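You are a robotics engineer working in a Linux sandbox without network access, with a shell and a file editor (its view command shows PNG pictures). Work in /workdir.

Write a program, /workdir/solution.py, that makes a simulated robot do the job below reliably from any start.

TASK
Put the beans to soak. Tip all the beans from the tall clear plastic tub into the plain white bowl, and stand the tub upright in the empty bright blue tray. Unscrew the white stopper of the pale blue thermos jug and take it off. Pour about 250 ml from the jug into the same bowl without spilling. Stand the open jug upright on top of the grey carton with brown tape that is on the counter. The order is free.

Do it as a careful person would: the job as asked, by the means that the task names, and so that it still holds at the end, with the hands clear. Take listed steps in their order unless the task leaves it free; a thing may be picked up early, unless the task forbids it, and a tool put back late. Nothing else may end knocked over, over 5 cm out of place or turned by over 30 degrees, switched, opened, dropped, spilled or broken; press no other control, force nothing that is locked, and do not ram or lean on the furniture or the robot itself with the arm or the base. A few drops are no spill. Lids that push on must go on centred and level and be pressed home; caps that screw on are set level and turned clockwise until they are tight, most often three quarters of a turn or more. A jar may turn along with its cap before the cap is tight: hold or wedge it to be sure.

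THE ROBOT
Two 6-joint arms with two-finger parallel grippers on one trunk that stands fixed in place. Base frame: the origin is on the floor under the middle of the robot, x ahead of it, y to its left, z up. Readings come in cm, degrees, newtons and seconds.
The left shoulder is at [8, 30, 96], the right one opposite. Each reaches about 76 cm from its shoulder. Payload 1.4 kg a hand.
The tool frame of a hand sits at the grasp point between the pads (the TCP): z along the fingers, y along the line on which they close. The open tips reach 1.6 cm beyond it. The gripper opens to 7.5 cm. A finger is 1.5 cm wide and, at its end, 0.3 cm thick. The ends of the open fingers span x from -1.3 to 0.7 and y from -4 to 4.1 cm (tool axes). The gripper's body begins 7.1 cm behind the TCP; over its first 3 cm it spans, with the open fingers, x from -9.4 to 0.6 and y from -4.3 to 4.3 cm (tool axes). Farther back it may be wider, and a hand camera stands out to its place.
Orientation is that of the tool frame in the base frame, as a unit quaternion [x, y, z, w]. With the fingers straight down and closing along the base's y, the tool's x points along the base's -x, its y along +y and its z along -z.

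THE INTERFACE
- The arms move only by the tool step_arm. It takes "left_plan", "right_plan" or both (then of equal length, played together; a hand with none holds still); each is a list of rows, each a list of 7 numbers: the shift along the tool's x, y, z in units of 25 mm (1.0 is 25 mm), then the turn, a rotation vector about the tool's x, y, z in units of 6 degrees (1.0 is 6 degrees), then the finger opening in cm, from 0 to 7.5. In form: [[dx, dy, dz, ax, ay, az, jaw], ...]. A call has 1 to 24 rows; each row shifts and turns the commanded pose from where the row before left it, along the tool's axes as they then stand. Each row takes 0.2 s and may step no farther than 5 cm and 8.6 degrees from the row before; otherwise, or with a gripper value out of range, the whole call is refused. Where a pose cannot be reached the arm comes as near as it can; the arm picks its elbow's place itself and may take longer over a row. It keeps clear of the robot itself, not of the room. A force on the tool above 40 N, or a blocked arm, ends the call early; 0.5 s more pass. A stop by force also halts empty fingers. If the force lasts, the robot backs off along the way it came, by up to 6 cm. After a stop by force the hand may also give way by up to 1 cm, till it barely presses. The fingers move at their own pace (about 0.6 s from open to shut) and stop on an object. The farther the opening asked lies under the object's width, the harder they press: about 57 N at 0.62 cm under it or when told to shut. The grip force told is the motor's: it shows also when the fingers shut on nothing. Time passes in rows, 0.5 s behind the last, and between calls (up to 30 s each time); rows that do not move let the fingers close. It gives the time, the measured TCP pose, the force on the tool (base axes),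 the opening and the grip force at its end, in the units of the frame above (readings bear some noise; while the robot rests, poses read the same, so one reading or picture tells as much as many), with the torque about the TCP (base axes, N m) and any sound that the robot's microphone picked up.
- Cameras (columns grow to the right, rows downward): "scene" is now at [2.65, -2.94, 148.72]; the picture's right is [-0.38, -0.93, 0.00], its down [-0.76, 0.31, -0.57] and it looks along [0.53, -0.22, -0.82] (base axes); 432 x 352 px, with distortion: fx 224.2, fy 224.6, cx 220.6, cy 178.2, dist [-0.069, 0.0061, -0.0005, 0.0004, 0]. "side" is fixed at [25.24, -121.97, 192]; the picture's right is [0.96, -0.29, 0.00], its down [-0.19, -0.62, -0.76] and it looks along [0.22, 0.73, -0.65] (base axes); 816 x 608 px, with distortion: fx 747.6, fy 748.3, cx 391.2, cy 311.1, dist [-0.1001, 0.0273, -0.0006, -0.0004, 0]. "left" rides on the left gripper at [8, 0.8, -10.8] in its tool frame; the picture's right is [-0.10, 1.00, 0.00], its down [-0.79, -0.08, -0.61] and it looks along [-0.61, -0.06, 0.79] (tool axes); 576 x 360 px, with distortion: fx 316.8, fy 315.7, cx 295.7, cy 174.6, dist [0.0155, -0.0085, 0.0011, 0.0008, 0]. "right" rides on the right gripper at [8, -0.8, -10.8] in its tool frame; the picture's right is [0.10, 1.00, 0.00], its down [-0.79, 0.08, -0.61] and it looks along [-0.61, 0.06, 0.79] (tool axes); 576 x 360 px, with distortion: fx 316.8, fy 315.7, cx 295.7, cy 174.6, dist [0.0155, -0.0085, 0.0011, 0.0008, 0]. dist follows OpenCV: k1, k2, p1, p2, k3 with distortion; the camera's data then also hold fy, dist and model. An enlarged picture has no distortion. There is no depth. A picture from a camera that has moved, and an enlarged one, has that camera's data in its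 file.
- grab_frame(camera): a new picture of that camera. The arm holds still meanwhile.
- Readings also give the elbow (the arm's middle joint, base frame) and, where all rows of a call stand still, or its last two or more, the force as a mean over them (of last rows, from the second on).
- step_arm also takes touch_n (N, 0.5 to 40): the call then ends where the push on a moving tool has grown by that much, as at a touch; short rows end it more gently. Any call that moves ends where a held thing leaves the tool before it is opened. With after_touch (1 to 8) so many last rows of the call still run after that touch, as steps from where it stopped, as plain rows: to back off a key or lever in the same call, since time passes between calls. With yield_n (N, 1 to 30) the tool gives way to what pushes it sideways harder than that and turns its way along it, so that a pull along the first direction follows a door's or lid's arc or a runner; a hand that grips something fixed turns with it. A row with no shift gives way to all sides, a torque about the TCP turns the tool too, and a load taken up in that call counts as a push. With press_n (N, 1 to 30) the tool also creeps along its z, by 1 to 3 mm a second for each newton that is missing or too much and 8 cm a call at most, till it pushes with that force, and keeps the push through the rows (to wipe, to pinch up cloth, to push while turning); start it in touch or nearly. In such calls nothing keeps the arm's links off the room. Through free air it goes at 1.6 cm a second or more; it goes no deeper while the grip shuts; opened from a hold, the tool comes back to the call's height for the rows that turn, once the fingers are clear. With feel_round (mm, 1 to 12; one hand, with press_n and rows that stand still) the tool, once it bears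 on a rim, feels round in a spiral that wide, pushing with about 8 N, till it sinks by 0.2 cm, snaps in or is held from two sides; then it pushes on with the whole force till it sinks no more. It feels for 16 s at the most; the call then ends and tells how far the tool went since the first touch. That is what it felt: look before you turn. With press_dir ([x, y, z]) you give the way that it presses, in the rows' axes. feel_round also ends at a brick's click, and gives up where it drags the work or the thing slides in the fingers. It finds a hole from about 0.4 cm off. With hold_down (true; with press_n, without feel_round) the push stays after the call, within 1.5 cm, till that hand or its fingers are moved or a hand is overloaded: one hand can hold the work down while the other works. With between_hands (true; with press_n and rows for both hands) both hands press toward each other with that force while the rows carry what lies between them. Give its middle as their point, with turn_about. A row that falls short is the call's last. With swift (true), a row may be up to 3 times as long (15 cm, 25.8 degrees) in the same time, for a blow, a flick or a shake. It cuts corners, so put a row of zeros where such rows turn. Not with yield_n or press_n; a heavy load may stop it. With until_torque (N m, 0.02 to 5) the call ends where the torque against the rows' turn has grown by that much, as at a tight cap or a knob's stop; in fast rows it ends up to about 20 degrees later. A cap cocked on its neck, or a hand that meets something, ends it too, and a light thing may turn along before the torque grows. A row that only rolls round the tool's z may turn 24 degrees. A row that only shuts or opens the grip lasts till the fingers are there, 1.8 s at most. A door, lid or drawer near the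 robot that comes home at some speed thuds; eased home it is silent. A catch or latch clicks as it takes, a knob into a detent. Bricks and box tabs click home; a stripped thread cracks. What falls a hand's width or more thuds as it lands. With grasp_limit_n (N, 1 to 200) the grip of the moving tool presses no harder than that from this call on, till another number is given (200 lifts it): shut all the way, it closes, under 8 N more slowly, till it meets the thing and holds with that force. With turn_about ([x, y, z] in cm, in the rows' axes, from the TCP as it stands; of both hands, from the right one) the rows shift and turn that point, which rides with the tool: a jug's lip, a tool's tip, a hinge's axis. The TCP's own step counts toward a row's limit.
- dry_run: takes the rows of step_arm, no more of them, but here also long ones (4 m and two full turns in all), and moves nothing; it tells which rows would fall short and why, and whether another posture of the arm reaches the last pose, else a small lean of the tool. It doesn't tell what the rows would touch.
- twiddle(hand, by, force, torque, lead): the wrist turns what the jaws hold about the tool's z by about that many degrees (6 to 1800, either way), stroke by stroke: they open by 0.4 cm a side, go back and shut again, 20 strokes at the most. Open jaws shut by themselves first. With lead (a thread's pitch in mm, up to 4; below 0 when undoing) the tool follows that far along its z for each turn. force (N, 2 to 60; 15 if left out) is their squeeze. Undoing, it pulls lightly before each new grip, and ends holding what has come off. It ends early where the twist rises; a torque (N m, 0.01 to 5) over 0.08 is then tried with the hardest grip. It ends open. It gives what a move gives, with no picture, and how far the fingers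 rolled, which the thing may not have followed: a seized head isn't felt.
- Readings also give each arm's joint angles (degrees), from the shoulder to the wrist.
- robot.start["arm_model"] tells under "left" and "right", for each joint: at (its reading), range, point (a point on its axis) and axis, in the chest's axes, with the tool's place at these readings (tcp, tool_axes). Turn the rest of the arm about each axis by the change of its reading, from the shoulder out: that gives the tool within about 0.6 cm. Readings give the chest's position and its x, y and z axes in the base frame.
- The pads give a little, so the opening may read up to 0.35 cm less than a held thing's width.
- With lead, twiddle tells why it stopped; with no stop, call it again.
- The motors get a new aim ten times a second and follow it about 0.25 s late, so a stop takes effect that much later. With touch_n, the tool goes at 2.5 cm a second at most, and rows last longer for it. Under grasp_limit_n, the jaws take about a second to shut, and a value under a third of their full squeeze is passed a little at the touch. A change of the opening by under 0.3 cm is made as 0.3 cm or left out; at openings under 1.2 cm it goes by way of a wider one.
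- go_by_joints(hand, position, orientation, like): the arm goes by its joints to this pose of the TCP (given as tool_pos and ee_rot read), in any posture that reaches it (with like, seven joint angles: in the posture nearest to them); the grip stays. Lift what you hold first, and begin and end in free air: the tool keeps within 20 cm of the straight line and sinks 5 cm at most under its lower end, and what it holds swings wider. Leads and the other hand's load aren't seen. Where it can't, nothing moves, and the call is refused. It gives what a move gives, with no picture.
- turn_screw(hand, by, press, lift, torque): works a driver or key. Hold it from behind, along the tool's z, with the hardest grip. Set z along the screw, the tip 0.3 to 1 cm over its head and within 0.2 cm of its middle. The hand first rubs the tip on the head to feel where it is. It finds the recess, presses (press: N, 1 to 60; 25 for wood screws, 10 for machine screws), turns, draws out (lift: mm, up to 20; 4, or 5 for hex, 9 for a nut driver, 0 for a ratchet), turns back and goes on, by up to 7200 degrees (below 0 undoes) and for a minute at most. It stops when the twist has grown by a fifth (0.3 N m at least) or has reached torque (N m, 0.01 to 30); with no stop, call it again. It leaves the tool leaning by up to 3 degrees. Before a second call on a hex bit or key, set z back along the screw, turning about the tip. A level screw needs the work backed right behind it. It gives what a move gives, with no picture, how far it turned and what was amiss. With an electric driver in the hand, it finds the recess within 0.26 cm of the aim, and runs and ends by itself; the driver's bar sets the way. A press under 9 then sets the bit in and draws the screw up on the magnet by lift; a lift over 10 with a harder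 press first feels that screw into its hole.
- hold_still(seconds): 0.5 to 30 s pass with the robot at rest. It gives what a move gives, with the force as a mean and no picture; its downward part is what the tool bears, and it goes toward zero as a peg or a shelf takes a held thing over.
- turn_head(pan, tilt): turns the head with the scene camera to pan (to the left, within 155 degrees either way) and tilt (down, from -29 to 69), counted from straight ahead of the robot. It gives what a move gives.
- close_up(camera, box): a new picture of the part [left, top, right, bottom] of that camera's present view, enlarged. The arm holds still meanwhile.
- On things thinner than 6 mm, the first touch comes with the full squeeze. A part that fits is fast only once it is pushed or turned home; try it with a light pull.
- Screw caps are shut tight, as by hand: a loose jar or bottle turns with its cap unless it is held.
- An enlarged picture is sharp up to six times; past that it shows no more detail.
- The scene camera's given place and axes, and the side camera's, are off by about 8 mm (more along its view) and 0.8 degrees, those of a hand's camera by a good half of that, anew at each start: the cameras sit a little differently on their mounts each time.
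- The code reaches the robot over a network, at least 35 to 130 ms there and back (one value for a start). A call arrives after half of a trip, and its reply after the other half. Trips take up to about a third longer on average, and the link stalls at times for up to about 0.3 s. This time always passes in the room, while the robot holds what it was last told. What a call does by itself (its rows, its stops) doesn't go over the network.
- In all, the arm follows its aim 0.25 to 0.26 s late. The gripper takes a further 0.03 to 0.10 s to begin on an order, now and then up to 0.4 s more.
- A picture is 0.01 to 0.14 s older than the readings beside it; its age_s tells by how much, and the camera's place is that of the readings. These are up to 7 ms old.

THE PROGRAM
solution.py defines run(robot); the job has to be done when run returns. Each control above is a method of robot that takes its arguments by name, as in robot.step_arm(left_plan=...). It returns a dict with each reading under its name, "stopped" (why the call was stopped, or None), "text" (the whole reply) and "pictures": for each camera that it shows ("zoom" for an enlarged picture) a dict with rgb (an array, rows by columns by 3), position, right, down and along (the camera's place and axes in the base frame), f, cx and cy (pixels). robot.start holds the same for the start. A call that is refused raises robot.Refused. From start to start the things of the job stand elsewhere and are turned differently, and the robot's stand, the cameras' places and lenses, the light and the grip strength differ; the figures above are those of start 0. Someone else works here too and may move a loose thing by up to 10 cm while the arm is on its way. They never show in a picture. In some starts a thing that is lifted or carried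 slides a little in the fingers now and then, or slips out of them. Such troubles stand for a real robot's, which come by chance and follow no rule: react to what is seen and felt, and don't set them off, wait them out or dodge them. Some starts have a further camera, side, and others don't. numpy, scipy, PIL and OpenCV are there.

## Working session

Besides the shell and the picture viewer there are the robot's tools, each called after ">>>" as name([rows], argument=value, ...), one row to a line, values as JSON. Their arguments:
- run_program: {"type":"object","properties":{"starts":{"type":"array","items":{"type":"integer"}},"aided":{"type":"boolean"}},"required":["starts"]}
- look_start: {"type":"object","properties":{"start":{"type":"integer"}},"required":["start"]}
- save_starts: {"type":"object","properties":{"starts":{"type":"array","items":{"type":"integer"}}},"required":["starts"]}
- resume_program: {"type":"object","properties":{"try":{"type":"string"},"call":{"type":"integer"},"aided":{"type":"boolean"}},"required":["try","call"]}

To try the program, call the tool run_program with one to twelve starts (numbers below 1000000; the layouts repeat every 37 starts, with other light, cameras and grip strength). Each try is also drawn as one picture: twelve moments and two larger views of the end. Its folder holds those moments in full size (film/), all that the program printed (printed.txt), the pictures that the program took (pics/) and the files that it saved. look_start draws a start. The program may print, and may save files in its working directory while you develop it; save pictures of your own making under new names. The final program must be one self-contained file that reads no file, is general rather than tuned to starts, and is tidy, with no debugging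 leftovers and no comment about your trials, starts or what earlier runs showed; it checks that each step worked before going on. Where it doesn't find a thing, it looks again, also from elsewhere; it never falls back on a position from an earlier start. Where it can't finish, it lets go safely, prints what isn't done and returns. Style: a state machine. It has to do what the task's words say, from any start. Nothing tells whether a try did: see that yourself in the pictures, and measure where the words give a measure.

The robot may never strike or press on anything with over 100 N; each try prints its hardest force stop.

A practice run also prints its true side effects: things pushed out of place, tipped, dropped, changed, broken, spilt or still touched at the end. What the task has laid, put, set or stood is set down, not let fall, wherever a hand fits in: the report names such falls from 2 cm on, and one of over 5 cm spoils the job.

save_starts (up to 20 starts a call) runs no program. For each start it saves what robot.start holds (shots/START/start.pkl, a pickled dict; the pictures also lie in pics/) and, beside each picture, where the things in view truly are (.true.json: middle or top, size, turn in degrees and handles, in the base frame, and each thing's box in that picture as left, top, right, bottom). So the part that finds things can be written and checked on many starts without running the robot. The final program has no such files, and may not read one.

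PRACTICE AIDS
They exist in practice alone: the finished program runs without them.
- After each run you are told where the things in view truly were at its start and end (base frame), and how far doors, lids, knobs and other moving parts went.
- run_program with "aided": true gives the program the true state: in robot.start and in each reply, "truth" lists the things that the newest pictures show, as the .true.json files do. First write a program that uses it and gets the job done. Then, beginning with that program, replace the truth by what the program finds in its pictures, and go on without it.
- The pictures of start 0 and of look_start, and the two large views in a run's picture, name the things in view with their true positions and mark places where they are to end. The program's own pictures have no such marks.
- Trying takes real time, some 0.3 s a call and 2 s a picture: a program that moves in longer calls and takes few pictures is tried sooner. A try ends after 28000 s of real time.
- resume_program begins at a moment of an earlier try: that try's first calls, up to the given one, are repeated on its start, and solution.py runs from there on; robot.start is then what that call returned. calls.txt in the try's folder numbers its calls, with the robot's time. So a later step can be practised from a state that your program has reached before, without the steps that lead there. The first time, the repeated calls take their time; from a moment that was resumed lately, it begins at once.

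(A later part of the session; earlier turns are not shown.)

>>> run_program(starts=[246,247,248,249,250,251,252,253,254,255,256,258])

```text
start 246: the program ran to its end; ended at 619 s after 560 calls; force stops 0; side effects: none; picture: runs/046_start246/film.png
truly, at the start (base frame, cm): bean tub middle [52.3, -30.1, 90.5], turned 84.0 degrees; noodle bowl middle [46.1, -0.1, 89.2], turned -122.0 degrees; blue tray top [76.9, -0.8, 85.3], turned -94.0 degrees; thermos jug middle [46.5, 27.6, 97.1], turned -57.0 degrees; spare straw carton middle [75.7, 30.7, 89.5], turned -5.0 degrees; thermos stopper middle [44.9, 30.1, 109.3], turned -57.0 degrees; tool drawer middle [50.6, -23.8, 70.4], slid to 0.0 (shut 0.0, open 33.0); kettle switch middle [61.6, -30.2, 88.8], turned to 0.0 degrees (shut 0.0, open 14.0); kettle middle [71.5, -31.3, 96.4], turned -110.0 degrees; kettle base middle [72.6, -28.3, 86.1], turned -110.0 degrees; stock drawer middle [50.6, 32.7, 70.4], slid to 0.0 (shut 0.0, open 33.0)
truly, at the end (base frame, cm): bean tub middle [68.6, -1.9, 90.8], turned 168.0 degrees; noodle bowl middle [46.1, -0.1, 89.2], turned -122.0 degrees; blue tray top [76.4, -0.9, 85.3], turned -94.0 degrees; thermos jug middle [73.0, 33.2, 106.0], turned 129.0 degrees; spare straw carton middle [75.7, 30.7, 89.5], turned -5.0 degrees; thermos stopper middle [39.7, -41.9, 87.3], turned 123.0 degrees
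truly, parts that move: tool drawer slides from 0 (shut) to 330 (open) mm: 0 at the start, 0 to 0 on the way, 0 at the end; kettle switch turns from 0 (shut) to 14 (open) degrees: 0 at the start, 0 to 0 on the way, 0 at the end; stock drawer slides from 0 (shut) to 330 (open) mm: 0 at the start, 0 to 0 on the way, 0 at the end; kettle lid turns from 0 (shut) to 82 (open) degrees: -0 at the start, -0 to -0 on the way, -0 at the end
The bowl holds 246 ml.

start 247: the program ran to its end; ended at 621 s after 544 calls; force stops 0; side effects: none; picture: runs/046_start247/film.png
truly, at the start (base frame, cm): bean tub middle [40.3, -50.9, 90.5], turned -138.0 degrees; noodle bowl middle [51.5, -17.4, 89.2], turned -153.0 degrees; blue tray top [79.0, -19.0, 85.3], turned 0.0 degrees; thermos jug middle [52.9, 9.2, 97.1], turned -100.0 degrees; spare straw carton middle [72.8, 21.8, 89.5], turned -84.0 degrees; stock drawer middle [50.6, 12.7, 70.4], slid to 0.0 (shut 0.0, open 33.0); thermos stopper middle [53.4, 12.1, 109.3], turned -100.0 degrees; tool drawer middle [50.6, -43.8, 70.4], slid to 0.0 (shut 0.0, open 33.0); kettle switch middle [61.6, -50.2, 88.8], turned to 0.0 degrees (shut 0.0, open 14.0); sponge middle [62.0, 63.0, 86.6]
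truly, at the end (base frame, cm): bean tub middle [77.5, -27.1, 90.8], turned -78.0 degrees; noodle bowl middle [51.5, -17.4, 89.2], turned -153.0 degrees; blue tray top [79.0, -19.0, 85.3], turned 0.0 degrees; thermos jug middle [67.8, 24.6, 106.0], turned 122.0 degrees; spare straw carton middle [72.8, 21.8, 89.5], turned -84.0 degrees; large preserved egg middle [48.8, 80.4, 92.5], turned -95.0 degrees; thermos stopper middle [38.7, -33.1, 87.3], turned 166.0 degrees
truly, parts that move: stock drawer slides from 0 (shut) to 330 (open) mm: 0 at the start, 0 to 0 on the way, 0 at the end; tool drawer slides from 0 (shut) to 330 (open) mm: 0 at the start, 0 to 0 on the way, 0 at the end; kettle switch turns from 0 (shut) to 14 (open) degrees: 0 at the start, 0 to 0 on the way, 0 at the end; kettle lid turns from 0 (shut) to 82 (open) degrees: -0 at the start, -0 to -0 on the way, -0 at the end; spray bottle trigger turns from 0 (shut) to 20 (open) degrees: -0 at the start, -0 to -0 on the way, -0 at the end
The bowl holds 260 ml.

start 248: the program ran to its end; ended at 535 s after 485 calls; force stops 0; side effects: none; picture: runs/046_start248/film.png
truly, at the start (base frame, cm): bean tub middle [49.5, -28.5, 90.5], turned 165.0 degrees; noodle bowl middle [48.4, -3.5, 89.2], turned 77.0 degrees; blue tray top [84.0, -5.6, 85.3], turned -97.0 degrees; thermos jug middle [51.9, 21.8, 97.1], turned 144.0 degrees; spare straw carton middle [74.9, 24.7, 89.5], turned -85.0 degrees; tool drawer middle [50.6, -33.8, 70.4], slid to 0.0 (shut 0.0, open 33.0); stock drawer middle [50.6, 22.7, 70.4], slid to 0.0 (shut 0.0, open 33.0); kettle switch middle [61.6, -40.2, 88.8], turned to 0.0 degrees (shut 0.0, open 14.0); thermos stopper middle [54.3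, 20.0, 109.3], turned 144.0 degrees; kettle middle [71.5, -41.3, 96.4], turned -110.0 degrees; kettle base middle [72.6, -38.3, 86.1], turned -110.0 degrees
truly, at the end (base frame, cm): bean tub middle [76.5, -10.1, 90.8], turned -122.0 degrees; noodle bowl middle [48.4, -3.5, 89.2], turned 77.0 degrees; blue tray top [83.9, -6.0, 85.3], turned -97.0 degrees; thermos jug middle [70.3, 27.3, 106.1], turned 126.0 degrees; spare straw carton middle [74.9, 24.7, 89.5], turned -85.0 degrees; thermos stopper middle [39.9, -46.0, 87.3], turned 136.0 degrees
truly, parts that move: tool drawer slides from 0 (shut) to 330 (open) mm: 0 at the start, 0 to 0 on the way, 0 at the end; stock drawer slides from 0 (shut) to 330 (open) mm: 0 at the start, 0 to 0 on the way, 0 at the end; kettle switch turns from 0 (shut) to 14 (open) degrees: 0 at the start, 0 to 0 on the way, 0 at the end; kettle lid turns from 0 (shut) to 82 (open) degrees: -0 at the start, -0 to -0 on the way, -0 at the end
The bowl holds 241 ml.

start 249: the program ran to its end; ended at 620 s after 561 calls; force stops 0; side effects: none; picture: runs/046_start249/film.png
truly, at the start (base frame, cm): bean tub middle [46.3, -48.0, 90.5], turned 173.0 degrees; noodle bowl middle [41.2, -22.8, 89.2], turned 91.0 degrees; blue tray top [79.0, -19.0, 85.3], turned 0.0 degrees; thermos jug middle [50.0, 21.6, 97.1], turned -78.0 degrees; spare straw carton middle [75.1, 10.3, 89.5], turned 17.0 degrees; thermos stopper middle [49.4, 24.5, 109.3], turned -78.0 degrees; kettle switch middle [61.6, -50.2, 88.8], turned to 0.0 degrees (shut 0.0, open 14.0); stock drawer middle [50.6, 12.7, 70.4], slid to 0.0 (shut 0.0, open 33.0); tool drawer middle [50.6, -43.8, 70.4], slid to 0.0 (shut 0.0, open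 33.0)
truly, at the end (base frame, cm): bean tub middle [76.4, -24.7, 90.8], turned -151.0 degrees; noodle bowl middle [41.2, -22.8, 89.2], turned 91.0 degrees; blue tray top [79.0, -19.0, 85.3], turned 0.0 degrees; thermos jug middle [73.5, 13.8, 106.0], turned 97.0 degrees; spare straw carton middle [75.1, 10.3, 89.5], turned 17.0 degrees; large preserved egg middle [48.8, 80.4, 92.5], turned -95.0 degrees; wiping cloth middle [38.1, 91.6, 86.5], its own corners [[35.0, 88.1, 85.3], [29.4, 96.3, 86.4], [40.9, 103.8, 86.6], [39.4, 84.0, 87.4]], 48% lying open
truly, parts that move: kettle switch turns from 0 (shut) to 14 (open) degrees: 0 at the start, 0 to 0 on the way, 0 at the end; stock drawer slides from 0 (shut) to 330 (open) mm: 0 at the start, 0 to 0 on the way, 0 at the end; tool drawer slides from 0 (shut) to 330 (open) mm: 0 at the start, 0 to 0 on the way, 0 at the end; bag drawer slides from 0 (shut) to 330 (open) mm: 0 at the start, 0 to 0 on the way, 0 at the end; kettle lid turns from 0 (shut) to 82 (open) degrees: -0 at the start, -0 to -0 on the way, -0 at the end
The bowl holds 236 ml.

start 250: the program ran to its end; ended at 531 s after 466 calls; force stops 0; side effects: none; picture: runs/046_start250/film.png
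truly, at the start (base frame, cm): bean tub middle [46.9, -35.0, 90.5], turned -104.0 degrees; noodle bowl middle [41.0, -4.1, 89.2], turned -98.0 degrees; blue tray top [79.0, -9.0, 85.3], turned 0.0 degrees; thermos jug middle [44.2, 28.0, 97.1], turned 108.0 degrees; spare straw carton middle [75.1, 19.4, 89.5], turned 167.0 degrees; kettle switch middle [61.6, -40.2, 88.8], turned to 0.0 degrees (shut 0.0, open 14.0); thermos stopper middle [45.1, 25.2, 109.3], turned 108.0 degrees; tool drawer middle [50.6, -33.8, 70.4], slid to 0.0 (shut 0.0, open 33.0); stock drawer middle [50.6, 22.7, 70.4], slid to 0.0 (shut 0.0, open 33.0); kettle middle [71.5, -41.3, 96.4], turned -110.0 degrees; kettle base middle [72.6, -38.3, 86.1], turned -110.0 degrees; kettle lid middle [72.5, -38.7, 106.5], turned to -0.0 degrees (shut 0.0, open 82.0)
truly, at the end (base frame, cm): bean tub middle [78.7, -15.0, 90.8], turned -49.0 degrees; noodle bowl middle [41.0, -4.1, 89.2], turned -98.0 degrees; blue tray top [79.0, -9.0, 85.3], turned 0.0 degrees; thermos jug middle [72.0, 23.0, 106.0], turned 126.0 degrees; spare straw carton middle [75.1, 19.4, 89.5], turned 167.0 degrees; thermos stopper middle [37.8, -49.0, 87.3], turned -172.0 degrees
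truly, parts that move: kettle switch turns from 0 (shut) to 14 (open) degrees: 0 at the start, 0 to 0 on the way, 0 at the end; tool drawer slides from 0 (shut) to 330 (open) mm: 0 at the start, 0 to 0 on the way, 0 at the end; stock drawer slides from 0 (shut) to 330 (open) mm: 0 at the start, 0 to 0 on the way, 0 at the end; kettle lid turns from 0 (shut) to 82 (open) degrees: -0 at the start, -0 to -0 on the way, -0 at the end
The bowl holds 260 ml.

start 251: the program ran to its end; ended at 461 s after 390 calls; force stops 0; side effects: none; picture: runs/046_start251/film.png
truly, at the start (base frame, cm): bean tub middle [39.4, -42.5, 90.5], turned -29.0 degrees; noodle bowl middle [46.2, -14.2, 89.2], turned -44.0 degrees; blue tray top [79.7, -11.4, 85.3], turned -81.0 degrees; thermos jug middle [42.4, 21.4, 97.1], turned 30.0 degrees; spare straw carton middle [78.8, 12.7, 89.5], turned 1.0 degrees; thermos stopper middle [39.8, 19.9, 109.3], turned 30.0 degrees; tool drawer middle [55.6, -38.8, 70.4], slid to 0.0 (shut 0.0, open 33.0); stock drawer middle [55.6, 17.7, 70.4], slid to 0.0 (shut 0.0, open 33.0); bag drawer middle [55.7, 69.0, 70.5], slid to 0.0 (shut 0.0, open 33.0); kettle switch middle [66.6, -45.2, 88.8], turned to 0.0 degrees (shut 0.0, open 14.0); sponge middle [67.0, 68.0, 86.6]
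truly, at the end (base frame, cm): bean tub middle [75.5, -16.6, 90.8], turned 68.0 degrees; noodle bowl middle [46.2, -14.2, 89.2], turned -44.0 degrees; blue tray top [79.7, -11.6, 85.3], turned -81.0 degrees; thermos jug middle [74.8, 15.2, 106.1], turned 121.0 degrees; spare straw carton middle [78.8, 12.7, 89.5], turned 1.0 degrees; thermos stopper middle [44.9, -57.6, 87.3], turned 148.0 degrees
truly, parts that move: tool drawer slides from 0 (shut) to 330 (open) mm: 0 at the start, 0 to 0 on the way, 0 at the end; stock drawer slides from 0 (shut) to 330 (open) mm: 0 at the start, 0 to 0 on the way, 0 at the end; bag drawer slides from 0 (shut) to 330 (open) mm: 0 at the start, 0 to 0 on the way, 0 at the end; kettle switch turns from 0 (shut) to 14 (open) degrees: 0 at the start, 0 to 0 on the way, 0 at the end; kettle lid turns from 0 (shut) to 82 (open) degrees: -0 at the start, -0 to -0 on the way, -0 at the end
The bowl holds 265 ml.

start 252: the program ran to its end; ended at 628 s after 557 calls; force stops 0; side effects: none; picture: runs/046_start252/film.png
truly, at the start (base frame, cm): bean tub middle [54.8, -38.1, 90.5], turned -169.0 degrees; noodle bowl middle [46.5, -15.1, 89.2], turned -98.0 degrees; blue tray top [80.1, -12.4, 85.3], turned -17.0 degrees; thermos jug middle [49.2, 7.3, 97.1], turned -100.0 degrees; spare straw carton middle [70.9, 24.2, 89.5], turned -71.0 degrees; stock drawer middle [50.6, 12.7, 70.4], slid to 0.0 (shut 0.0, open 33.0); tool drawer middle [50.6, -43.8, 70.4], slid to 0.0 (shut 0.0, open 33.0); thermos stopper middle [49.7, 10.2, 109.3], turned -100.0 degrees; kettle switch middle [61.6, -50.2, 88.8], turned to 0.0 degrees (shut 0.0, open 14.0); sponge middle [62.0, 63.0, 86.6]; kettle middle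 [71.5, -51.3, 96.4], turned -110.0 degrees; kettle base middle [72.6, -48.3, 86.1], turned -110.0 degrees
truly, at the end (base frame, cm): bean tub middle [76.2, -17.1, 90.8], turned -113.0 degrees; noodle bowl middle [46.5, -15.1, 89.2], turned -98.0 degrees; blue tray top [80.3, -12.3, 85.3], turned -17.0 degrees; thermos jug middle [69.9, 26.8, 106.0], turned 135.0 degrees; spare straw carton middle [70.9, 24.2, 89.5], turned -71.0 degrees; thermos stopper middle [39.8, -54.0, 87.3], turned 170.0 degrees; large preserved egg middle [48.8, 80.4, 92.5], turned -95.0 degrees; wiping cloth middle [38.1, 91.6, 86.5], its own corners [[35.0, 88.1, 85.3], [29.4, 96.3, 86.4], [40.9, 103.8, 86.6], [39.4, 84.0, 87.4]], 48% lying open
truly, parts that move: stock drawer slides from 0 (shut) to 330 (open) mm: 0 at the start, 0 to 0 on the way, 0 at the end; tool drawer slides from 0 (shut) to 330 (open) mm: 0 at the start, 0 to 0 on the way, 0 at the end; kettle switch turns from 0 (shut) to 14 (open) degrees: 0 at the start, 0 to 0 on the way, 0 at the end; bag drawer slides from 0 (shut) to 330 (open) mm: 0 at the start, 0 to 0 on the way, 0 at the end; kettle lid turns from 0 (shut) to 82 (open) degrees: -0 at the start, -0 to -0 on the way, -0 at the end; spray bottle trigger turns from 0 (shut) to 20 (open) degrees: -0 at the start, -0 to -0 on the way, -0 at the end
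The bowl holds 246 ml.

start 253: the program ran to its end; ended at 546 s after 461 calls; force stops 0; side effects: none; picture: runs/046_start253/film.png
truly, at the start (base frame, cm): bean tub middle [40.5, -43.9, 90.5], turned 101.0 degrees; noodle bowl middle [47.7, -11.4, 89.2], turned -94.0 degrees; blue tray top [79.6, -12.9, 85.3], turned 171.0 degrees; thermos jug middle [39.9, 22.0, 97.1], turned 126.0 degrees; spare straw carton middle [79.2, 30.7, 89.5], turned -81.0 degrees; stock drawer middle [55.6, 17.7, 70.4], slid to 0.0 (shut 0.0, open 33.0); thermos stopper middle [41.7, 19.6, 109.3], turned 126.0 degrees; tool drawer middle [55.6, -38.8, 70.4], slid to 0.0 (shut 0.0, open 33.0); kettle switch middle [66.6, -45.2, 88.8], turned to 0.0 degrees (shut 0.0, open 14.0); sponge middle [67.0, 68.0, 86.6]; bag drawer middle [55.7, 69.0, 70.5], slid to 0.0 (shut 0.0, open 33.0)
truly, at the end (base frame, cm): bean tub middle [76.1, -19.6, 90.8], turned 171.0 degrees; noodle bowl middle [47.7, -11.4, 89.2], turned -94.0 degrees; blue tray top [79.5, -13.0, 85.3], turned 171.0 degrees; thermos jug middle [77.6, 33.3, 106.1], turned 163.0 degrees; spare straw carton middle [79.2, 30.7, 89.5], turned -81.0 degrees
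truly, parts that move: stock drawer slides from 0 (shut) to 330 (open) mm: 0 at the start, 0 to 0 on the way, 0 at the end; tool drawer slides from 0 (shut) to 330 (open) mm: 0 at the start, 0 to 0 on the way, 0 at the end; kettle switch turns from 0 (shut) to 14 (open) degrees: 0 at the start, 0 to 0 on the way, 0 at the end; bag drawer slides from 0 (shut) to 330 (open) mm: 0 at the start, 0 to 0 on the way, 0 at the end; kettle lid turns from 0 (shut) to 82 (open) degrees: -0 at the start, -0 to -0 on the way, -0 at the end; spray bottle trigger turns from 0 (shut) to 20 (open) degrees: -0 at the start, -0 to -0 on the way, -0 at the end
The bowl holds 260 ml.

start 254: the program ran to its end; ended at 615 s after 555 calls; force stops 0; side effects: none; picture: runs/046_start254/film.png
truly, at the start (base frame, cm): bean tub middle [51.4, -59.9, 90.5], turned -103.0 degrees; noodle bowl middle [55.6, -36.4, 89.2], turned 88.0 degrees; blue tray top [79.0, -39.0, 85.3], turned 0.0 degrees; thermos jug middle [37.2, -12.3, 97.1], turned 75.0 degrees; spare straw carton middle [69.4, 8.5, 89.5], turned -89.0 degrees; bag drawer middle [50.7, 44.0, 70.5], slid to 0.0 (shut 0.0, open 33.0); sponge middle [62.0, 43.0, 86.6]; tool drawer middle [50.6, -63.8, 70.4], slid to 0.0 (shut 0.0, open 33.0); large preserved egg middle [49.3, 65.8, 92.5], turned 85.0 degrees; delivery note middle [50.8, 65.7, 85.0], its own corners [[44.6, 72.7, 85.0], [44.6, 58.7, 85.0], [57.1, 58.7, 85.1], [57.1, 72.7, 85.0]], 100% lying open; reset key middle [59.6, 62.0, 89.6], slid to -0.0 (shut 0.0, open 0.2); large preserved egg middle [55.0, 65.3, 92.5], turned 85.0 degrees; tare key middle [61.6, 62.0, 90.4], slid to -0.0 (shut 0.0, open 0.2); power key middle [63.5, 62.0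, 91.2], slid to -0.0 (shut 0.0, open 0.2); clear key middle [61.6, 64.4, 90.4], slid to -0.0 (shut 0.0, open 0.2); wiping cloth middle [38.1, 71.6, 86.5], its own corners [[35.0, 68.1, 85.3], [29.4, 76.3, 86.4], [40.9, 83.8, 86.6], [39.4, 64.0, 87.4]], 48% lying open
truly, at the end (base frame, cm): bean tub middle [73.4, -48.0, 90.8], turned -60.0 degrees; noodle bowl middle [55.6, -36.4, 89.2], turned 88.0 degrees; blue tray top [78.6, -39.0, 85.3], turned 0.0 degrees; thermos jug middle [66.8, 4.0, 106.1], turned -95.0 degrees; spare straw carton middle [69.4, 8.5, 89.5], turned -89.0 degrees; wiping cloth middle [38.1, 71.6, 86.5], its own corners [[35.0, 68.1, 85.3], [29.4, 76.3, 86.4], [40.9, 83.8, 86.6], [39.4, 64.0, 87.4]], 48% lying open; large preserved egg middle [49.3, 65.8, 92.5], turned 85.0 degrees; large preserved egg middle [49.7, 71.2, 92.5], turned -96.0 degrees; large egg box lid middle [52.6, 70.9, 94.8], turned to -0.0 degrees (shut 0.0, open 170.0); small egg box lid middle [51.1, 71.5, 89.3], turned to -0.0 degrees (shut 0.0, open 170.0); small preserved egg middle [48.3, 76.7, 87.2], turned 88.0 degrees; large egg box middle [52.6, 70.9, 91.4], turned -95.0 degrees
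truly, parts that move: bag drawer slides from 0 (shut) to 330 (open) mm: 0 at the start, 0 to 0 on the way, 0 at the end; tool drawer slides from 0 (shut) to 330 (open) mm: 0 at the start, 0 to 0 on the way, 0 at the end; reset key slides from 0 (shut) to 2 (open) mm: -0 at the start, -0 to -0 on the way, -0 at the end; tare key slides from 0 (shut) to 2 (open) mm: -0 at the start, -0 to -0 on the way, -0 at the end; power key slides from 0 (shut) to 2 (open) mm: -0 at the start, -0 to -0 on the way, -0 at the end; clear key slides from 0 (shut) to 2 (open) mm: -0 at the start, -0 to -0 on the way, -0 at the end; large egg box lid turns from 0 (shut) to 170 (open) degrees: -0 at the start, -0 to -0 on the way, -0 at the end; small egg box lid turns from 0 (shut) to 170 (open) degrees: -0 at the start, -0 to -0 on the way, -0 at the end
pour_water: the jug is not to be seen in the hand
The bowl holds 241 ml.

start 255: the program ran to its end; ended at 606 s after 535 calls; force stops 0; side effects: none; picture: runs/046_start255/film.png
truly, at the start (base frame, cm): bean tub middle [43.6, -52.7, 90.5], turned 173.0 degrees; noodle bowl middle [42.6, -18.5, 89.2], turned -144.0 degrees; blue tray top [82.0, -13.3, 85.3], turned 87.0 degrees; thermos jug middle [42.0, 11.8, 97.1], turned -101.0 degrees; spare straw carton middle [69.6, 29.2, 89.5], turned 168.0 degrees; thermos stopper middle [42.6, 14.7, 109.3], turned -101.0 degrees; stock drawer middle [50.6, 12.7, 70.4], slid to 0.0 (shut 0.0, open 33.0); tool drawer middle [50.6, -43.8, 70.4], slid to 0.0 (shut 0.0, open 33.0); kettle switch middle [61.6, -50.2, 88.8], turned to 0.0 degrees (shut 0.0, open 14.0); sponge middle [62.0, 63.0, 86.6]
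truly, at the end (base frame, cm): bean tub middle [76.3, -14.9, 90.8], turned -147.0 degrees; noodle bowl middle [42.6, -18.5, 89.2], turned -144.0 degrees; blue tray top [82.0, -13.3, 85.3], turned 87.0 degrees; thermos jug middle [66.2, 31.8, 106.0], turned 129.0 degrees; spare straw carton middle [69.6, 29.2, 89.5], turned 168.0 degrees; thermos stopper middle [39.1, -42.8, 87.3], turned 156.0 degrees
truly, parts that move: stock drawer slides from 0 (shut) to 330 (open) mm: 0 at the start, 0 to 0 on the way, 0 at the end; tool drawer slides from 0 (shut) to 330 (open) mm: 0 at the start, 0 to 0 on the way, 0 at the end; kettle switch turns from 0 (shut) to 14 (open) degrees: 0 at the start, 0 to 0 on the way, 0 at the end; kettle lid turns from 0 (shut) to 82 (open) degrees: -0 at the start, -0 to -0 on the way, -0 at the end; spray bottle trigger turns from 0 (shut) to 20 (open) degrees: -0 at the start, -0 to -0 on the way, -0 at the end
The bowl holds 246 ml.

start 256: the program ran to its end; ended at 616 s after 549 calls; force stops 0; side effects: none; picture: runs/046_start256/film.png
truly, at the start (base frame, cm): bean tub middle [51.6, -62.3, 90.5], turned 72.0 degrees; noodle bowl middle [51.7, -31.6, 89.2], turned 153.0 degrees; blue tray top [82.6, -22.0, 85.3], turned 14.0 degrees; thermos jug middle [37.8, -3.6, 97.1], turned 69.0 degrees; spare straw carton middle [69.6, 10.8, 89.5], turned 88.0 degrees; sponge middle [62.0, 53.0, 86.6]; tool drawer middle [50.6, -53.8, 70.4], slid to 0.0 (shut 0.0, open 33.0); stock drawer middle [50.6, 2.7, 70.4], slid to 0.0 (shut 0.0, open 33.0); kettle switch middle [61.6, -60.2, 88.8], turned to 0.0 degrees (shut 0.0, open 14.0); thermos stopper middle [36.8, -6.4, 109.3], turned 69.0 degrees
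truly, at the end (base frame, cm): bean tub middle [79.4, -16.9, 90.8], turned 109.0 degrees; noodle bowl middle [51.7, -31.6, 89.2], turned 153.0 degrees; blue tray top [82.6, -22.0, 85.3], turned 14.0 degrees; thermos jug middle [68.8, 4.3, 106.1], turned -94.0 degrees; spare straw carton middle [69.6, 10.8, 89.5], turned 88.0 degrees; wiping cloth middle [38.1, 81.6, 86.5], its own corners [[35.0, 78.1, 85.3], [29.4, 86.3, 86.4], [40.9, 93.8, 86.6], [39.4, 74.0, 87.4]], 48% lying open; large preserved egg middle [49.3, 75.8, 92.5], turned 85.0 degrees; large preserved egg middle [49.7, 81.2, 92.5], turned -96.0 degrees; large egg box lid middle [52.6, 80.9, 94.8], turned to -0.0 degrees (shut 0.0, open 170.0)
truly, parts that move: tool drawer slides from 0 (shut) to 330 (open) mm: 0 at the start, 0 to 0 on the way, 0 at the end; stock drawer slides from 0 (shut) to 330 (open) mm: 0 at the start, 0 to 0 on the way, 0 at the end; kettle switch turns from 0 (shut) to 14 (open) degrees: 0 at the start, 0 to 0 on the way, 0 at the end; large egg box lid turns from 0 (shut) to 170 (open) degrees: -0 at the start, -0 to -0 on the way, -0 at the end; bag drawer slides from 0 (shut) to 330 (open) mm: 0 at the start, 0 to 0 on the way, 0 at the end; kettle lid turns from 0 (shut) to 82 (open) degrees: -0 at the start, -0 to -0 on the way, -0 at the end
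The bowl holds 241 ml.

start 258: the program ran to its end; ended at 539 s after 478 calls; force stops 0; side effects: none; picture: runs/046_start258/film.png
truly, at the start (base frame, cm): bean tub middle [41.7, -50.4, 90.5], turned 85.0 degrees; noodle bowl middle [49.0, -28.2, 89.2], turned 3.0 degrees; blue tray top [79.0, -19.0, 85.3], turned 0.0 degrees; thermos jug middle [41.8, 23.5, 97.1], turned 47.0 degrees; spare straw carton middle [69.6, 14.1, 89.5], turned 160.0 degrees; thermos stopper middle [39.8, 21.3, 109.3], turned 47.0 degrees; bag drawer middle [50.7, 64.0, 70.5], slid to 0.0 (shut 0.0, open 33.0); tool drawer middle [50.6, -43.8, 70.4], slid to 0.0 (shut 0.0, open 33.0); sponge middle [62.0, 63.0, 86.6]; stock drawer middle [50.6, 12.7, 70.4], slid to 0.0 (shut 0.0, open 33.0); kettle switch middle [61.6, -50.2, 88.8], turned to 0.0 degrees (shut 0.0, open 14.0); large preserved egg middle [48.8, 80.4, 92.5], turned -95.0 degrees; small preserved egg middle [53.7, 81.7, 87.2], turned 90.0 degrees
truly, at the end (base frame, cm): bean tub middle [75.7, -12.2, 90.8], turned 138.0 degrees; noodle bowl middle [49.0, -28.2, 89.2], turned 3.0 degrees; blue tray top [79.0, -19.0, 85.3], turned 0.0 degrees; thermos jug middle [46.2, 34.8, 97.1], turned 83.0 degrees; spare straw carton middle [69.6, 14.1, 89.5], turned 160.0 degrees; large preserved egg middle [48.8, 80.4, 92.5], turned -95.0 degrees
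truly, parts that move: bag drawer slides from 0 (shut) to 330 (open) mm: 0 at the start, 0 to 0 on the way, 0 at the end; tool drawer slides from 0 (shut) to 330 (open) mm: 0 at the start, 0 to 0 on the way, 0 at the end; stock drawer slides from 0 (shut) to 330 (open) mm: 0 at the start, 0 to 0 on the way, 0 at the end; kettle switch turns from 0 (shut) to 14 (open) degrees: 0 at the start, 0 to 0 on the way, 0 at the end; tare key slides from 0 (shut) to 2 (open) mm: -0 at the start, -0 to -0 on the way, -0 at the end; power key slides from 0 (shut) to 2 (open) mm: -0 at the start, -0 to -0 on the way, -0 at the end; kettle lid turns from 0 (shut) to 82 (open) degrees: -0 at the start, -0 to -0 on the way, -0 at the end
hold_jug: no clear way for the right arm
hold_jug: no clear way for the right arm
hold_jug: no clear way for the right arm
hold_jug: no clear way for the right arm
hold_jug: no clear way for the right arm
hold_jug: no clear way for the right arm
hold_jug: no clear way for the right arm
Not done: the bowl does not hold the water
Not done: the jug does not stand on the carton
```

View /workdir/runs/046_start258/film.png

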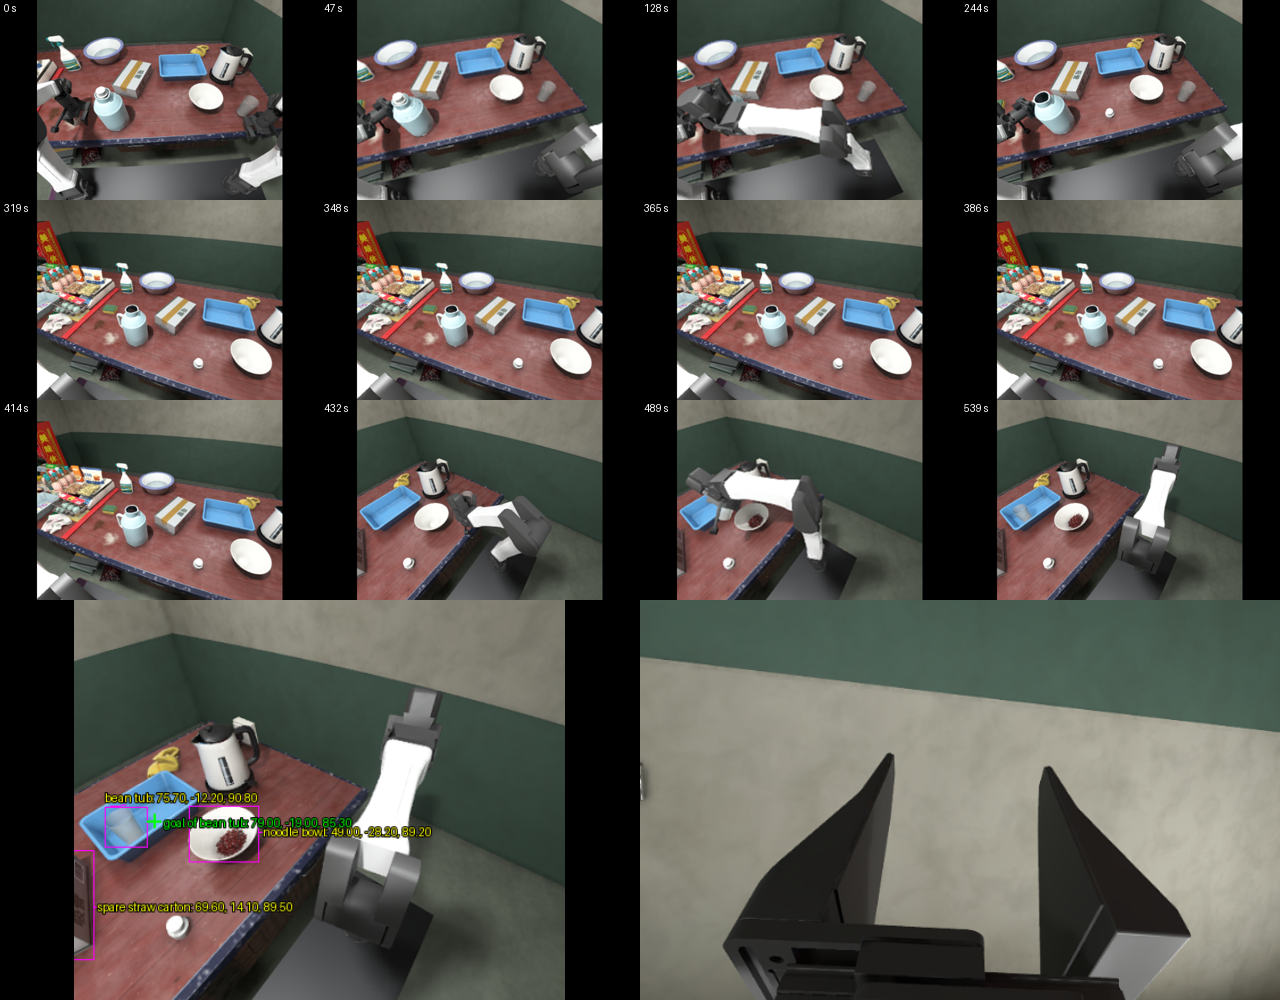

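```bash
cd /workdir; grep -n "def hold_cost" -B1 -A75 src/50_plans.py | cut -d- -f2- | cut -c1-125; ls runs/046_start258/pics | grep png | awk -F_ '$1>=36' | head -120 | tr '\n' ' ' | sed 's/.png//g'
```

```text
45:def hold_cost(holder, turner, at, yaw, solids):
    """How ill the jug stands there for one hand to hold and lift it, and for the other to unscrew it."""
    jug = shift(at) @ spin(Z, yaw)
    grasp = handle_grasp(holder, jug)
    cost = holder.cost(reaching(grasp), solids, HANDLE_JAW, margin=3.0, least=1.0)
    lifted = shift(scaled([1.0, 12.0], Z)) @ grasp[:, None]
    cost += holder.strain(lifted, jug_load(jug[0], grasp[0])).max(-1)
    turns = bearing(at - turner.root)[:, None] + np.arange(-60.0, 61.0, 5.0)
    fit = turner.strain(knob_grasp(at[:, None], turns, 10.0)) < 0.5
    fit &= wrap(holder.side * (turns - yaw[:, None]) - 120.0) > 0
    stroke = 5.0 * (longest_run(fit)[0] - 1)
    return cost + np.where(stroke >= 50.0, 6.0 * shortfall(stroke, 90.0), np.inf)


def plan_jug_move(holder, turner, jug, solids, bare):
    """A way to carry the jug by its knob towards a good stand: the grasp and the jug's poses."""
    x, y, swing = grid(np.arange(COUNTER_EDGE + 10.0, 60.0, 2.0), jug.at[1] + np.arange(-36.0, 37.0, 2.0),
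                       np.arange(-110.0, -59.0, 12.5))
    at = vector(x, y, COUNTER)
    yaw = bearing(at - holder.root) + holder.side * swing
    room = gap(carried(shift(at) @ spin(Z, yaw), JUG_POINTS), solids).min(-1)
    keep = (room > 2.5) & bare(at, 5.5)
    at, yaw = at[keep], yaw[keep]
    cost = hold_cost(holder, turner, at, yaw, solids) + shortfall(room[keep], 6.0) + length(at - jug.at) / 60.0
    turn = wrap(yaw - jug.yaw)
    at, turn, cost = np.vstack([at, at]), np.append(turn, turn - 360.0 * np.sign(turn)), np.tile(cost, 2)
    moves = np.maximum(np.ceil(abs(turn) / 110.0), 1.0)
    cost += 0.6 * moves + abs(turn) / 400.0
    t = np.linspace(0.0, 1.0, 11)
    hung = replace(NO_LOAD, weight=JUG_WEIGHT)
    yaws, pitches = grid(bearing(jug.at - holder.root) + np.arange(-90.0, 91.0, 7.5), [20.0, 30.0])
    grasps = knob_grasp(jug.at, yaws, pitches)
    taking = holder.cost(reaching(grasps), solids + solids_of("jug", jug)[3:], WIDE_JAW)
    ways, totals = [], []
    for k in np.argsort(cost)[:min(500, np.isfinite(cost).sum())]:
        for lead in (1.0, 2.0):
            feet = jug.at + scaled(np.minimum(lead * t, 1.0), at[k] - jug.at)
            path = shift(feet) @ spin(Z, jug.yaw + turn[k] / moves[k] * t ** lead)
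            rest = shift(feet[-1]) @ spin(Z, jug.yaw + turn[k] * np.linspace(1.0 / moves[k], 1.0, 11))
            room = gap(carried(np.concatenate([path, rest]), JUG_POINTS), solids).min(-1)
            if room.min() < min(2.5, room[0] - 0.3):
                continue
            tools = shift(2.0 * Z) @ path @ (inverse(jug.pose) @ grasps)[:, None]
            costs = taking + holder.cost(tools, solids, WIDE_JAW, hung) + holder.strain(backed(tools[:, -1], 5.0, 2.0))
            ways.append((grasps[np.argmin(costs)], path))
            totals.append(cost[k] + costs.min())
            if costs.min() < 1.5:
                return ways[-1]
    return ways[cheapest(totals, "found no way to turn the jug's handle towards a hand")]


def plan_strokes(turner, foot, solids):
    """The pitch and the first and last yaw of the strokes on the knob."""
    pitches = np.array([20.0, 15.0, 10.0])
    yaws = bearing(foot - turner.root) + np.arange(-70.0, 71.0, 4.0)
    tools = knob_grasp(foot, yaws, pitches[:, None])
    paths = stations(tools, (3.0, 1.5), (0.0, 3.0))
    count, end = longest_run(turner.cost(paths, solids, WIDE_JAW, margin=4.0) < 0.5)
    best = int(np.argmax(np.minimum(count, 21)))
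    if count[best] < 9:
        raise Setback("there is no room to turn the stopper")
    spare = max(count[best] - 23, 0) // 2
    return pitches[best], yaws[end[best] - count[best] + 1 + spare], yaws[end[best] - spare]


def plan_stopper_place(turner, load, solids, bare):
    """The tool pose that stands the stopper on a bare part of the counter, away from the work."""
    x, y, swing = grid(np.arange(COUNTER_EDGE + 7.0, 48.0, 4.0), turner.root[1] + np.arange(-40.0, 41.0, 4.0),
                       [-30.0, 0.0, 30.0])
    at = vector(x, y, COUNTER)
    room = gap(at + Z, solids)
    keep = (room > 6.0) & bare(at, 5.0)
    at, room = at[keep], room[keep]
    tools = aim(at, bearing(at - turner.root) + swing[keep], 33.0)
    lowest = carried(tools @ load.pose, load.points)[..., 2].min(-1)
    tools = shift(scaled(COUNTER - lowest, Z)) @ tools
036_left 039_left 042_left 053_right 055_right 060_right 064_right 081_right 084_right 100_right 103_right 118_right 121_right 137_right 141_right 158_right 161_right 163_right 179_right 181_right 184_right 200_right 202_right 228_zoom 229_zoom 230_zoom 231_scene 232_zoom 233_zoom 234_zoom 241_zoom 242_zoom 243_zoom 252_zoom 274_zoom 281_scene 282_zoom 284_scene 285_zoom 286_zoom 287_zoom 289_scene 290_zoom 291_zoom 292_zoom 293_zoom 294_scene 295_zoom 296_zoom 298_scene 299_zoom 302_scene 303_zoom 304_zoom 305_zoom 306_zoom 307_zoom 308_zoom 310_scene 311_zoom 313_scene 314_zoom 315_scene 316_zoom 317_zoom 318_zoom 321_scene 322_zoom 323_zoom 324_zoom 325_zoom 326_zoom 327_zoom 329_scene 330_zoom 332_scene 333_zoom 334_scene 335_zoom 336_zoom 337_zoom 340_scene 341_zoom 342_zoom 343_zoom 344_zoom 345_zoom 346_zoom 348_scene 349_zoom 351_scene 352_zoom 353_scene 354_zoom 355_zoom 356_zoom 359_scene 360_zoom 361_zoom 362_zoom 363_zoom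 364_zoom 365_zoom 367_scene 368_zoom 370_scene 371_zoom 372_scene 373_zoom 374_zoom 375_zoom 378_scene 379_zoom 380_zoom 381_zoom 382_zoom 383_zoom 384_zoom 386_scene 387_zoom 
```

```bash
cd /workdir; sed -n '1,44p' src/50_plans.py; grep -n "def plan_righting" -A32 src/50_plans.py | cut -d- -f2-; grep -n "def pour_options" -A32 src/50_plans.py | cut -d- -f2-; sed -n '1,60p' fake.py | cut -c1-220
```

```text
# ---------------------------------------------------------------- plans for the single steps

KNOB_GRIP = KNOB_TOP - 0.8
BAR, HANDLE_PITCH = (-HANDLE_REACH, 0.0, 9.6), 12.0     # where and how the fingers take the jug's handle
HANDLE_JAW, WIDE_JAW = 4.0, 7.5
STAND_OFF = (9.0, 2.5)                                  # back and up from a grasp
FULL_SQUEEZE, HEAVY = 200.0, 4.0
JUG_WEIGHT, JUG_CENTRE = 13.0, (0.0, 0.0, 8.0)
TUB_WEIGHT, TUB_LIP = 1.5, (TUB_PROFILE[-1][0], 0.0, TUB_PROFILE[-1][1])
JUG_TILTS = np.arange(60.0, 111.0, 5.0)
TUB_TILTS = np.arange(35.0, 136.0, 10.0)
TUB_RETURN = shift(3.0 * Z)                             # the tub turns back higher up, as it may have slid


def stations(grasp, *steps):
    """The grasp and the poses that are drawn back and up from it by each of the steps."""
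    return backed(grasp[..., None, :, :], *np.transpose([(0.0, 0.0), *steps]))


def reaching(grasp):
    return stations(grasp, (4.5, 0.0), STAND_OFF)


def knob_grasp(foot, yaw, pitch):
    return aim(foot + KNOB_GRIP * Z, yaw, pitch) @ shift(0.3 * Z)


def handle_grasp(holder, jug):
    """The fingers take the upright bar of the handle from the side."""
    return jug @ aim(BAR, 90.0 * holder.jug_side, HANDLE_PITCH) @ shift(1.3 * Z)


def jug_load(jug, tool, weight=JUG_WEIGHT):
    return Load("jug", inverse(tool) @ jug, JUG_POINTS, weight, JUG_CENTRE)


def longest_run(fit):
    """Length and end of the longest run of True along the last axis."""
    runs = np.zeros(fit.shape, int)
    for k in range(fit.shape[-1]):
        runs[..., k] = (runs[..., k - 1] + 1) * fit[..., k]
    return runs.max(-1), runs.argmax(-1)


164:def plan_righting(holder, taker, solids, bare):
    """The pose of a level hand that sets the jug's lowest edge on the counter.

    There has to be room to swing the jug upright, and for the taker's hand to get at the handle after that.
    """
    hand = aim(np.zeros(3), 0.0, HANDLE_PITCH + 3.0)
    tools, jugs = swinging_up(hand, hand @ holder.load.pose)
    x, y, swing = grid(np.arange(COUNTER_EDGE + 10.0, 68.0, 3.0), holder.side * np.arange(-30.0, 67.0, 3.0),
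                       np.arange(-90.0, 91.0, 15.0))
    at = vector(x, y, COUNTER)
    keep = (gap(at + Z, solids) > 9.0) & bare(at, 5.5)
    at, yaw = at[keep], bearing(at[keep] - holder.root) + swing[keep]
    stands = (shift(at) @ spin(Z, yaw) @ shift(-origin(jugs[-1])))[:, None]
    tools, jugs = stands @ tools, stands @ jugs
    paths = np.concatenate([tools, stations(tools[:, -1], *BY_HANDLE.way_out)], 1)
    grasps = handle_grasp(taker, jugs[:, -1])
    costs = holder.strain(stations(tools[:, 0], (0.0, 5.0)), holder.load).max(-1)
    costs += holder.cost(paths, solids, HANDLE_JAW, margin=6.0) + length(at - origin(holder.held)) / 60.0
    costs += np.minimum(taker.cost(reaching(grasps), solids, HANDLE_JAW, margin=6.0)
                        + taker.strain(stations(grasps, (0.0, 1.0), (0.0, 12.0)), holder.load).max(-1), 20.0)
    room = gap(carried(jugs[:, ::3], JUG_POINTS), solids).min((-2, -1))
    costs += np.where(room > 1.0, 10.0 * shortfall(room, 9.0), np.inf) + 3.0 * shortfall(at[:, 0] - COUNTER_EDGE, 22.0)
    return tools[cheapest(costs, "found no place for the jug"), 0]


def tub_grasp(foot, yaw, pitch):
    """The fingers take the tub from the side, as low as the camera under them allows."""
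    camera = -carried(aim(np.zeros(3), 0.0, pitch), hand_points(WIDE_JAW))[..., 2].min(-1)
    return backed(aim(foot + scaled(np.maximum(camera + 1.2, 4.5), Z), yaw, pitch), 0.3)


def tub_load(tub, tool, weight=TUB_WEIGHT):
    return Load("tub", inverse(tool) @ tub, TUB_POINTS, weight, (0.0, 0.0, 3.0))
136:def pour_options(holder, load, bowl, solids, eye):
    """Tool poses for the jug at each of JUG_TILTS, with costs; the head camera has to see into the bowl."""
    yaws = holder.jug_side * np.arange(-180.0, -19.0, 5.0)
    spots = bowl.at + (BOWL_HEIGHT + 4.0) * Z - 2.5 * heading(yaws)
    tools = pouring(holder, load, JUG_LIP, spots, yaws, JUG_TILTS, 0.0, solids + FURNITURE, 2.0, 3.0)
    hidden = shortfall(abs(wrap(yaws + 180.0 - bearing(eye - bowl.at))), 100.0)
    fall = carried(tools @ load.pose, np.array([JUG_LIP]))[:, JUG_TILTS >= 70.0, 0, 2].mean(-1) - spots[:, 2]
    short = np.isinf(holder.strain(tools, load)).sum(-1)
    return tools, holder.cost(tools[:, JUG_TILTS <= 95.0], solids, 2.0, load) + 6.0 * hidden + fall / 5.0 + short


def carton_options(holder, load, carton, solids):
    """Tool poses that stand the jug on the carton, with costs that favour its middle."""
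    u, v, swing = grid(np.arange(-6.0, 6.1, 1.5), [-1.0, 0.0, 1.0], np.arange(-130.0, -29.0, 10.0))
    at = carried(carton.pose, vector(u, v, CARTON_SIZE[2]))
    tools = load.tool_at(shift(at) @ spin(Z, bearing(at - holder.root) + holder.jug_side * swing))
    return tools, (holder.strain(stations(tools, (0.0, 4.0)), load).max(-1)
                   + holder.cost(stations(tools, *BY_HANDLE.way_out), solids + FURNITURE, HANDLE_JAW, margin=2.5)
                   + (u / 7.0) ** 2 + (v / 1.5) ** 2)


def swinging_up(tool, jug):
    """Poses of a hand that does not turn, and of the jug in it, that swing the jug upright on its lowest edge."""
    edge = placed(jug, JUG_PROFILE[0][0] * heading(bearing(-jug[2, :3])))
    swings = about(edge, spin(heading(bearing(jug[:3, 2]) + 90.0), -tilt_of(jug) * np.linspace(0.0, 1.0, 7)))
    return shift(placed(swings, origin(tool)) - origin(tool)) @ tool, swings @ jug


def plan_righting(holder, taker, solids, bare):
    """The pose of a level hand that sets the jug's lowest edge on the counter.

    There has to be room to swing the jug upright, and for the taker's hand to get at the handle after that.
    """
"""kinematic stand-in robot for catching plain bugs"""
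import sys,os,numpy as np,pickle
from layouts import lay
os.makedirs('/tmp/fk/'+sys.argv[1],exist_ok=True); os.chdir('/tmp/fk/'+sys.argv[1])
exec(open('/workdir/solution.py').read())
class Robot:
    class Refused(Exception): pass
    def __init__(s,i):
        s.fin=0; s.start,s.T=lay(i); s.t=0; s.p={}
        for h in('left','right'):
            T=shift(s.start[h+'_tool_pos']); T[:3,:3]=Rotation.from_quat(s.start[h+'_ee_rot']).as_matrix(); s.p[h]=T
        s.j={'left':7.5,'right':7.5}
    def rep(s):
        r=dict(t=s.t,stopped=None,truth=list(s.T.values()))
        for h,T in s.p.items():
            a=JOB[0].arms[h=="right"]; T=a.goal if a.load.weight>4 or s.fin else a.command
            r.update({h+'_tool_pos':(origin(T)+a.bias).tolist(),h+'_ee_rot':Rotation.from_matrix(T[:3,:3]).as_quat().tolist(),h+'_opening':s.j[h],h+'_wrist_force':[0,0,0],h+'_finger_force':0.})
        return r
    def step_arm(s,left_plan=None,right_plan=None,**k):
        h='left' if left_plan else 'right'; rows=left_plan or right_plan; assert len(rows)<=24
        for r in rows:
            assert np.linalg.norm(r[:3])<=2 and np.linalg.norm(r[3:6])<=8.6/6; s.t+=.2; s.j[h]=r[6]
        s.t+=.6; return s.rep()
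    def go_by_joints(s,hand,position,orientation,like):
        s.t+=.9; s.pend=hand; r=s.rep(); f=sys._getframe(2); T=f.f_locals['goal']; a=f.f_locals['self']
        r.update({hand+'_tool_pos':(origin(T)+a.bias).tolist(),hand+'_ee_rot':Rotation.from_matrix(T[:3,:3]).as_quat().tolist()}); return r
    def turn_head(s,pan,tilt): return s.rep()
    def hold_still(s,seconds): s.t+=seconds; return s.rep()
    def grab_frame(s,camera): return dict(pictures={camera:s.start['pictures'][camera]},truth=list(s.T.values()))
    def close_up(s,camera,box): return dict(pictures={'zoom':s.start['pictures'][camera]},truth=list(s.T.values()))
r=Robot(int(sys.argv[1])); TH=things_from(r.T)
def ffit(self,model,pose,*a,**k):
    LAST['fit']=(pose,.9); return pose,.9
View.fit=ffit
NAME=lambda look:look.outline.__name__[:-8].split('_')[-1]
Eyes.search=lambda self,look,places:(JOB[0].things.get(NAME(look)) or TH[NAME(look)]).pose
Eyes.scan=lambda self,look,places:(None,0.)
Arm.check_grip=lambda s:None; Arm.laden=property(lambda s:bool(s.load.name)); BY_KNOB.openings=(-1,9); Job.tub_in_tray=lambda s:within(s.things['tray'],TRAY_FLOOR,s.things['tub'].at)
def face(self,p): self.glance()
_chart=Eyes.chart
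def chart(self,things):
    _chart(self,things); k=r.T.get('kettle switch'); k=np.array(k.get('centre',k.get('top'))) if k else np.array([61.6,-60,0])
    self.clutter=[solid((k[0]+11,k[1]+1.9),85,107,10.), solid((60,k[1]-35),85,107,1.,(30,5))]
Eyes.chart=chart; Eyes.bare=lambda self,at,r:np.ones(len(at),bool)
Eyes.is_open=lambda self,j:'stopper' in JOB[0].things
W=[0]
def wi(self,b): W[0]=max(W[0],(tilt_of(JOB[0].holder.held)-89)*30); return W[0]
Eyes.water_in=wi; Eyes.beans_in_tub=lambda s,t:False; Eyes.beans_in_bowl=lambda s,t:True
Job.stopper_rise=lambda s,a:3. if s.unscrewed>560 else 0.
Job.pinch_knob=lambda s,a:a.set_jaw(0.)
keep=lambda *a,**k:0
t0=time.time(); run(r); print(sys.argv[1],JOB[0].holder.hand,'sim %.0f calls %d cpu %.0f'%(r.t,LAST['n'],time.time()-t0),JOB[0].visits[JOB[0].turn_jug])
```

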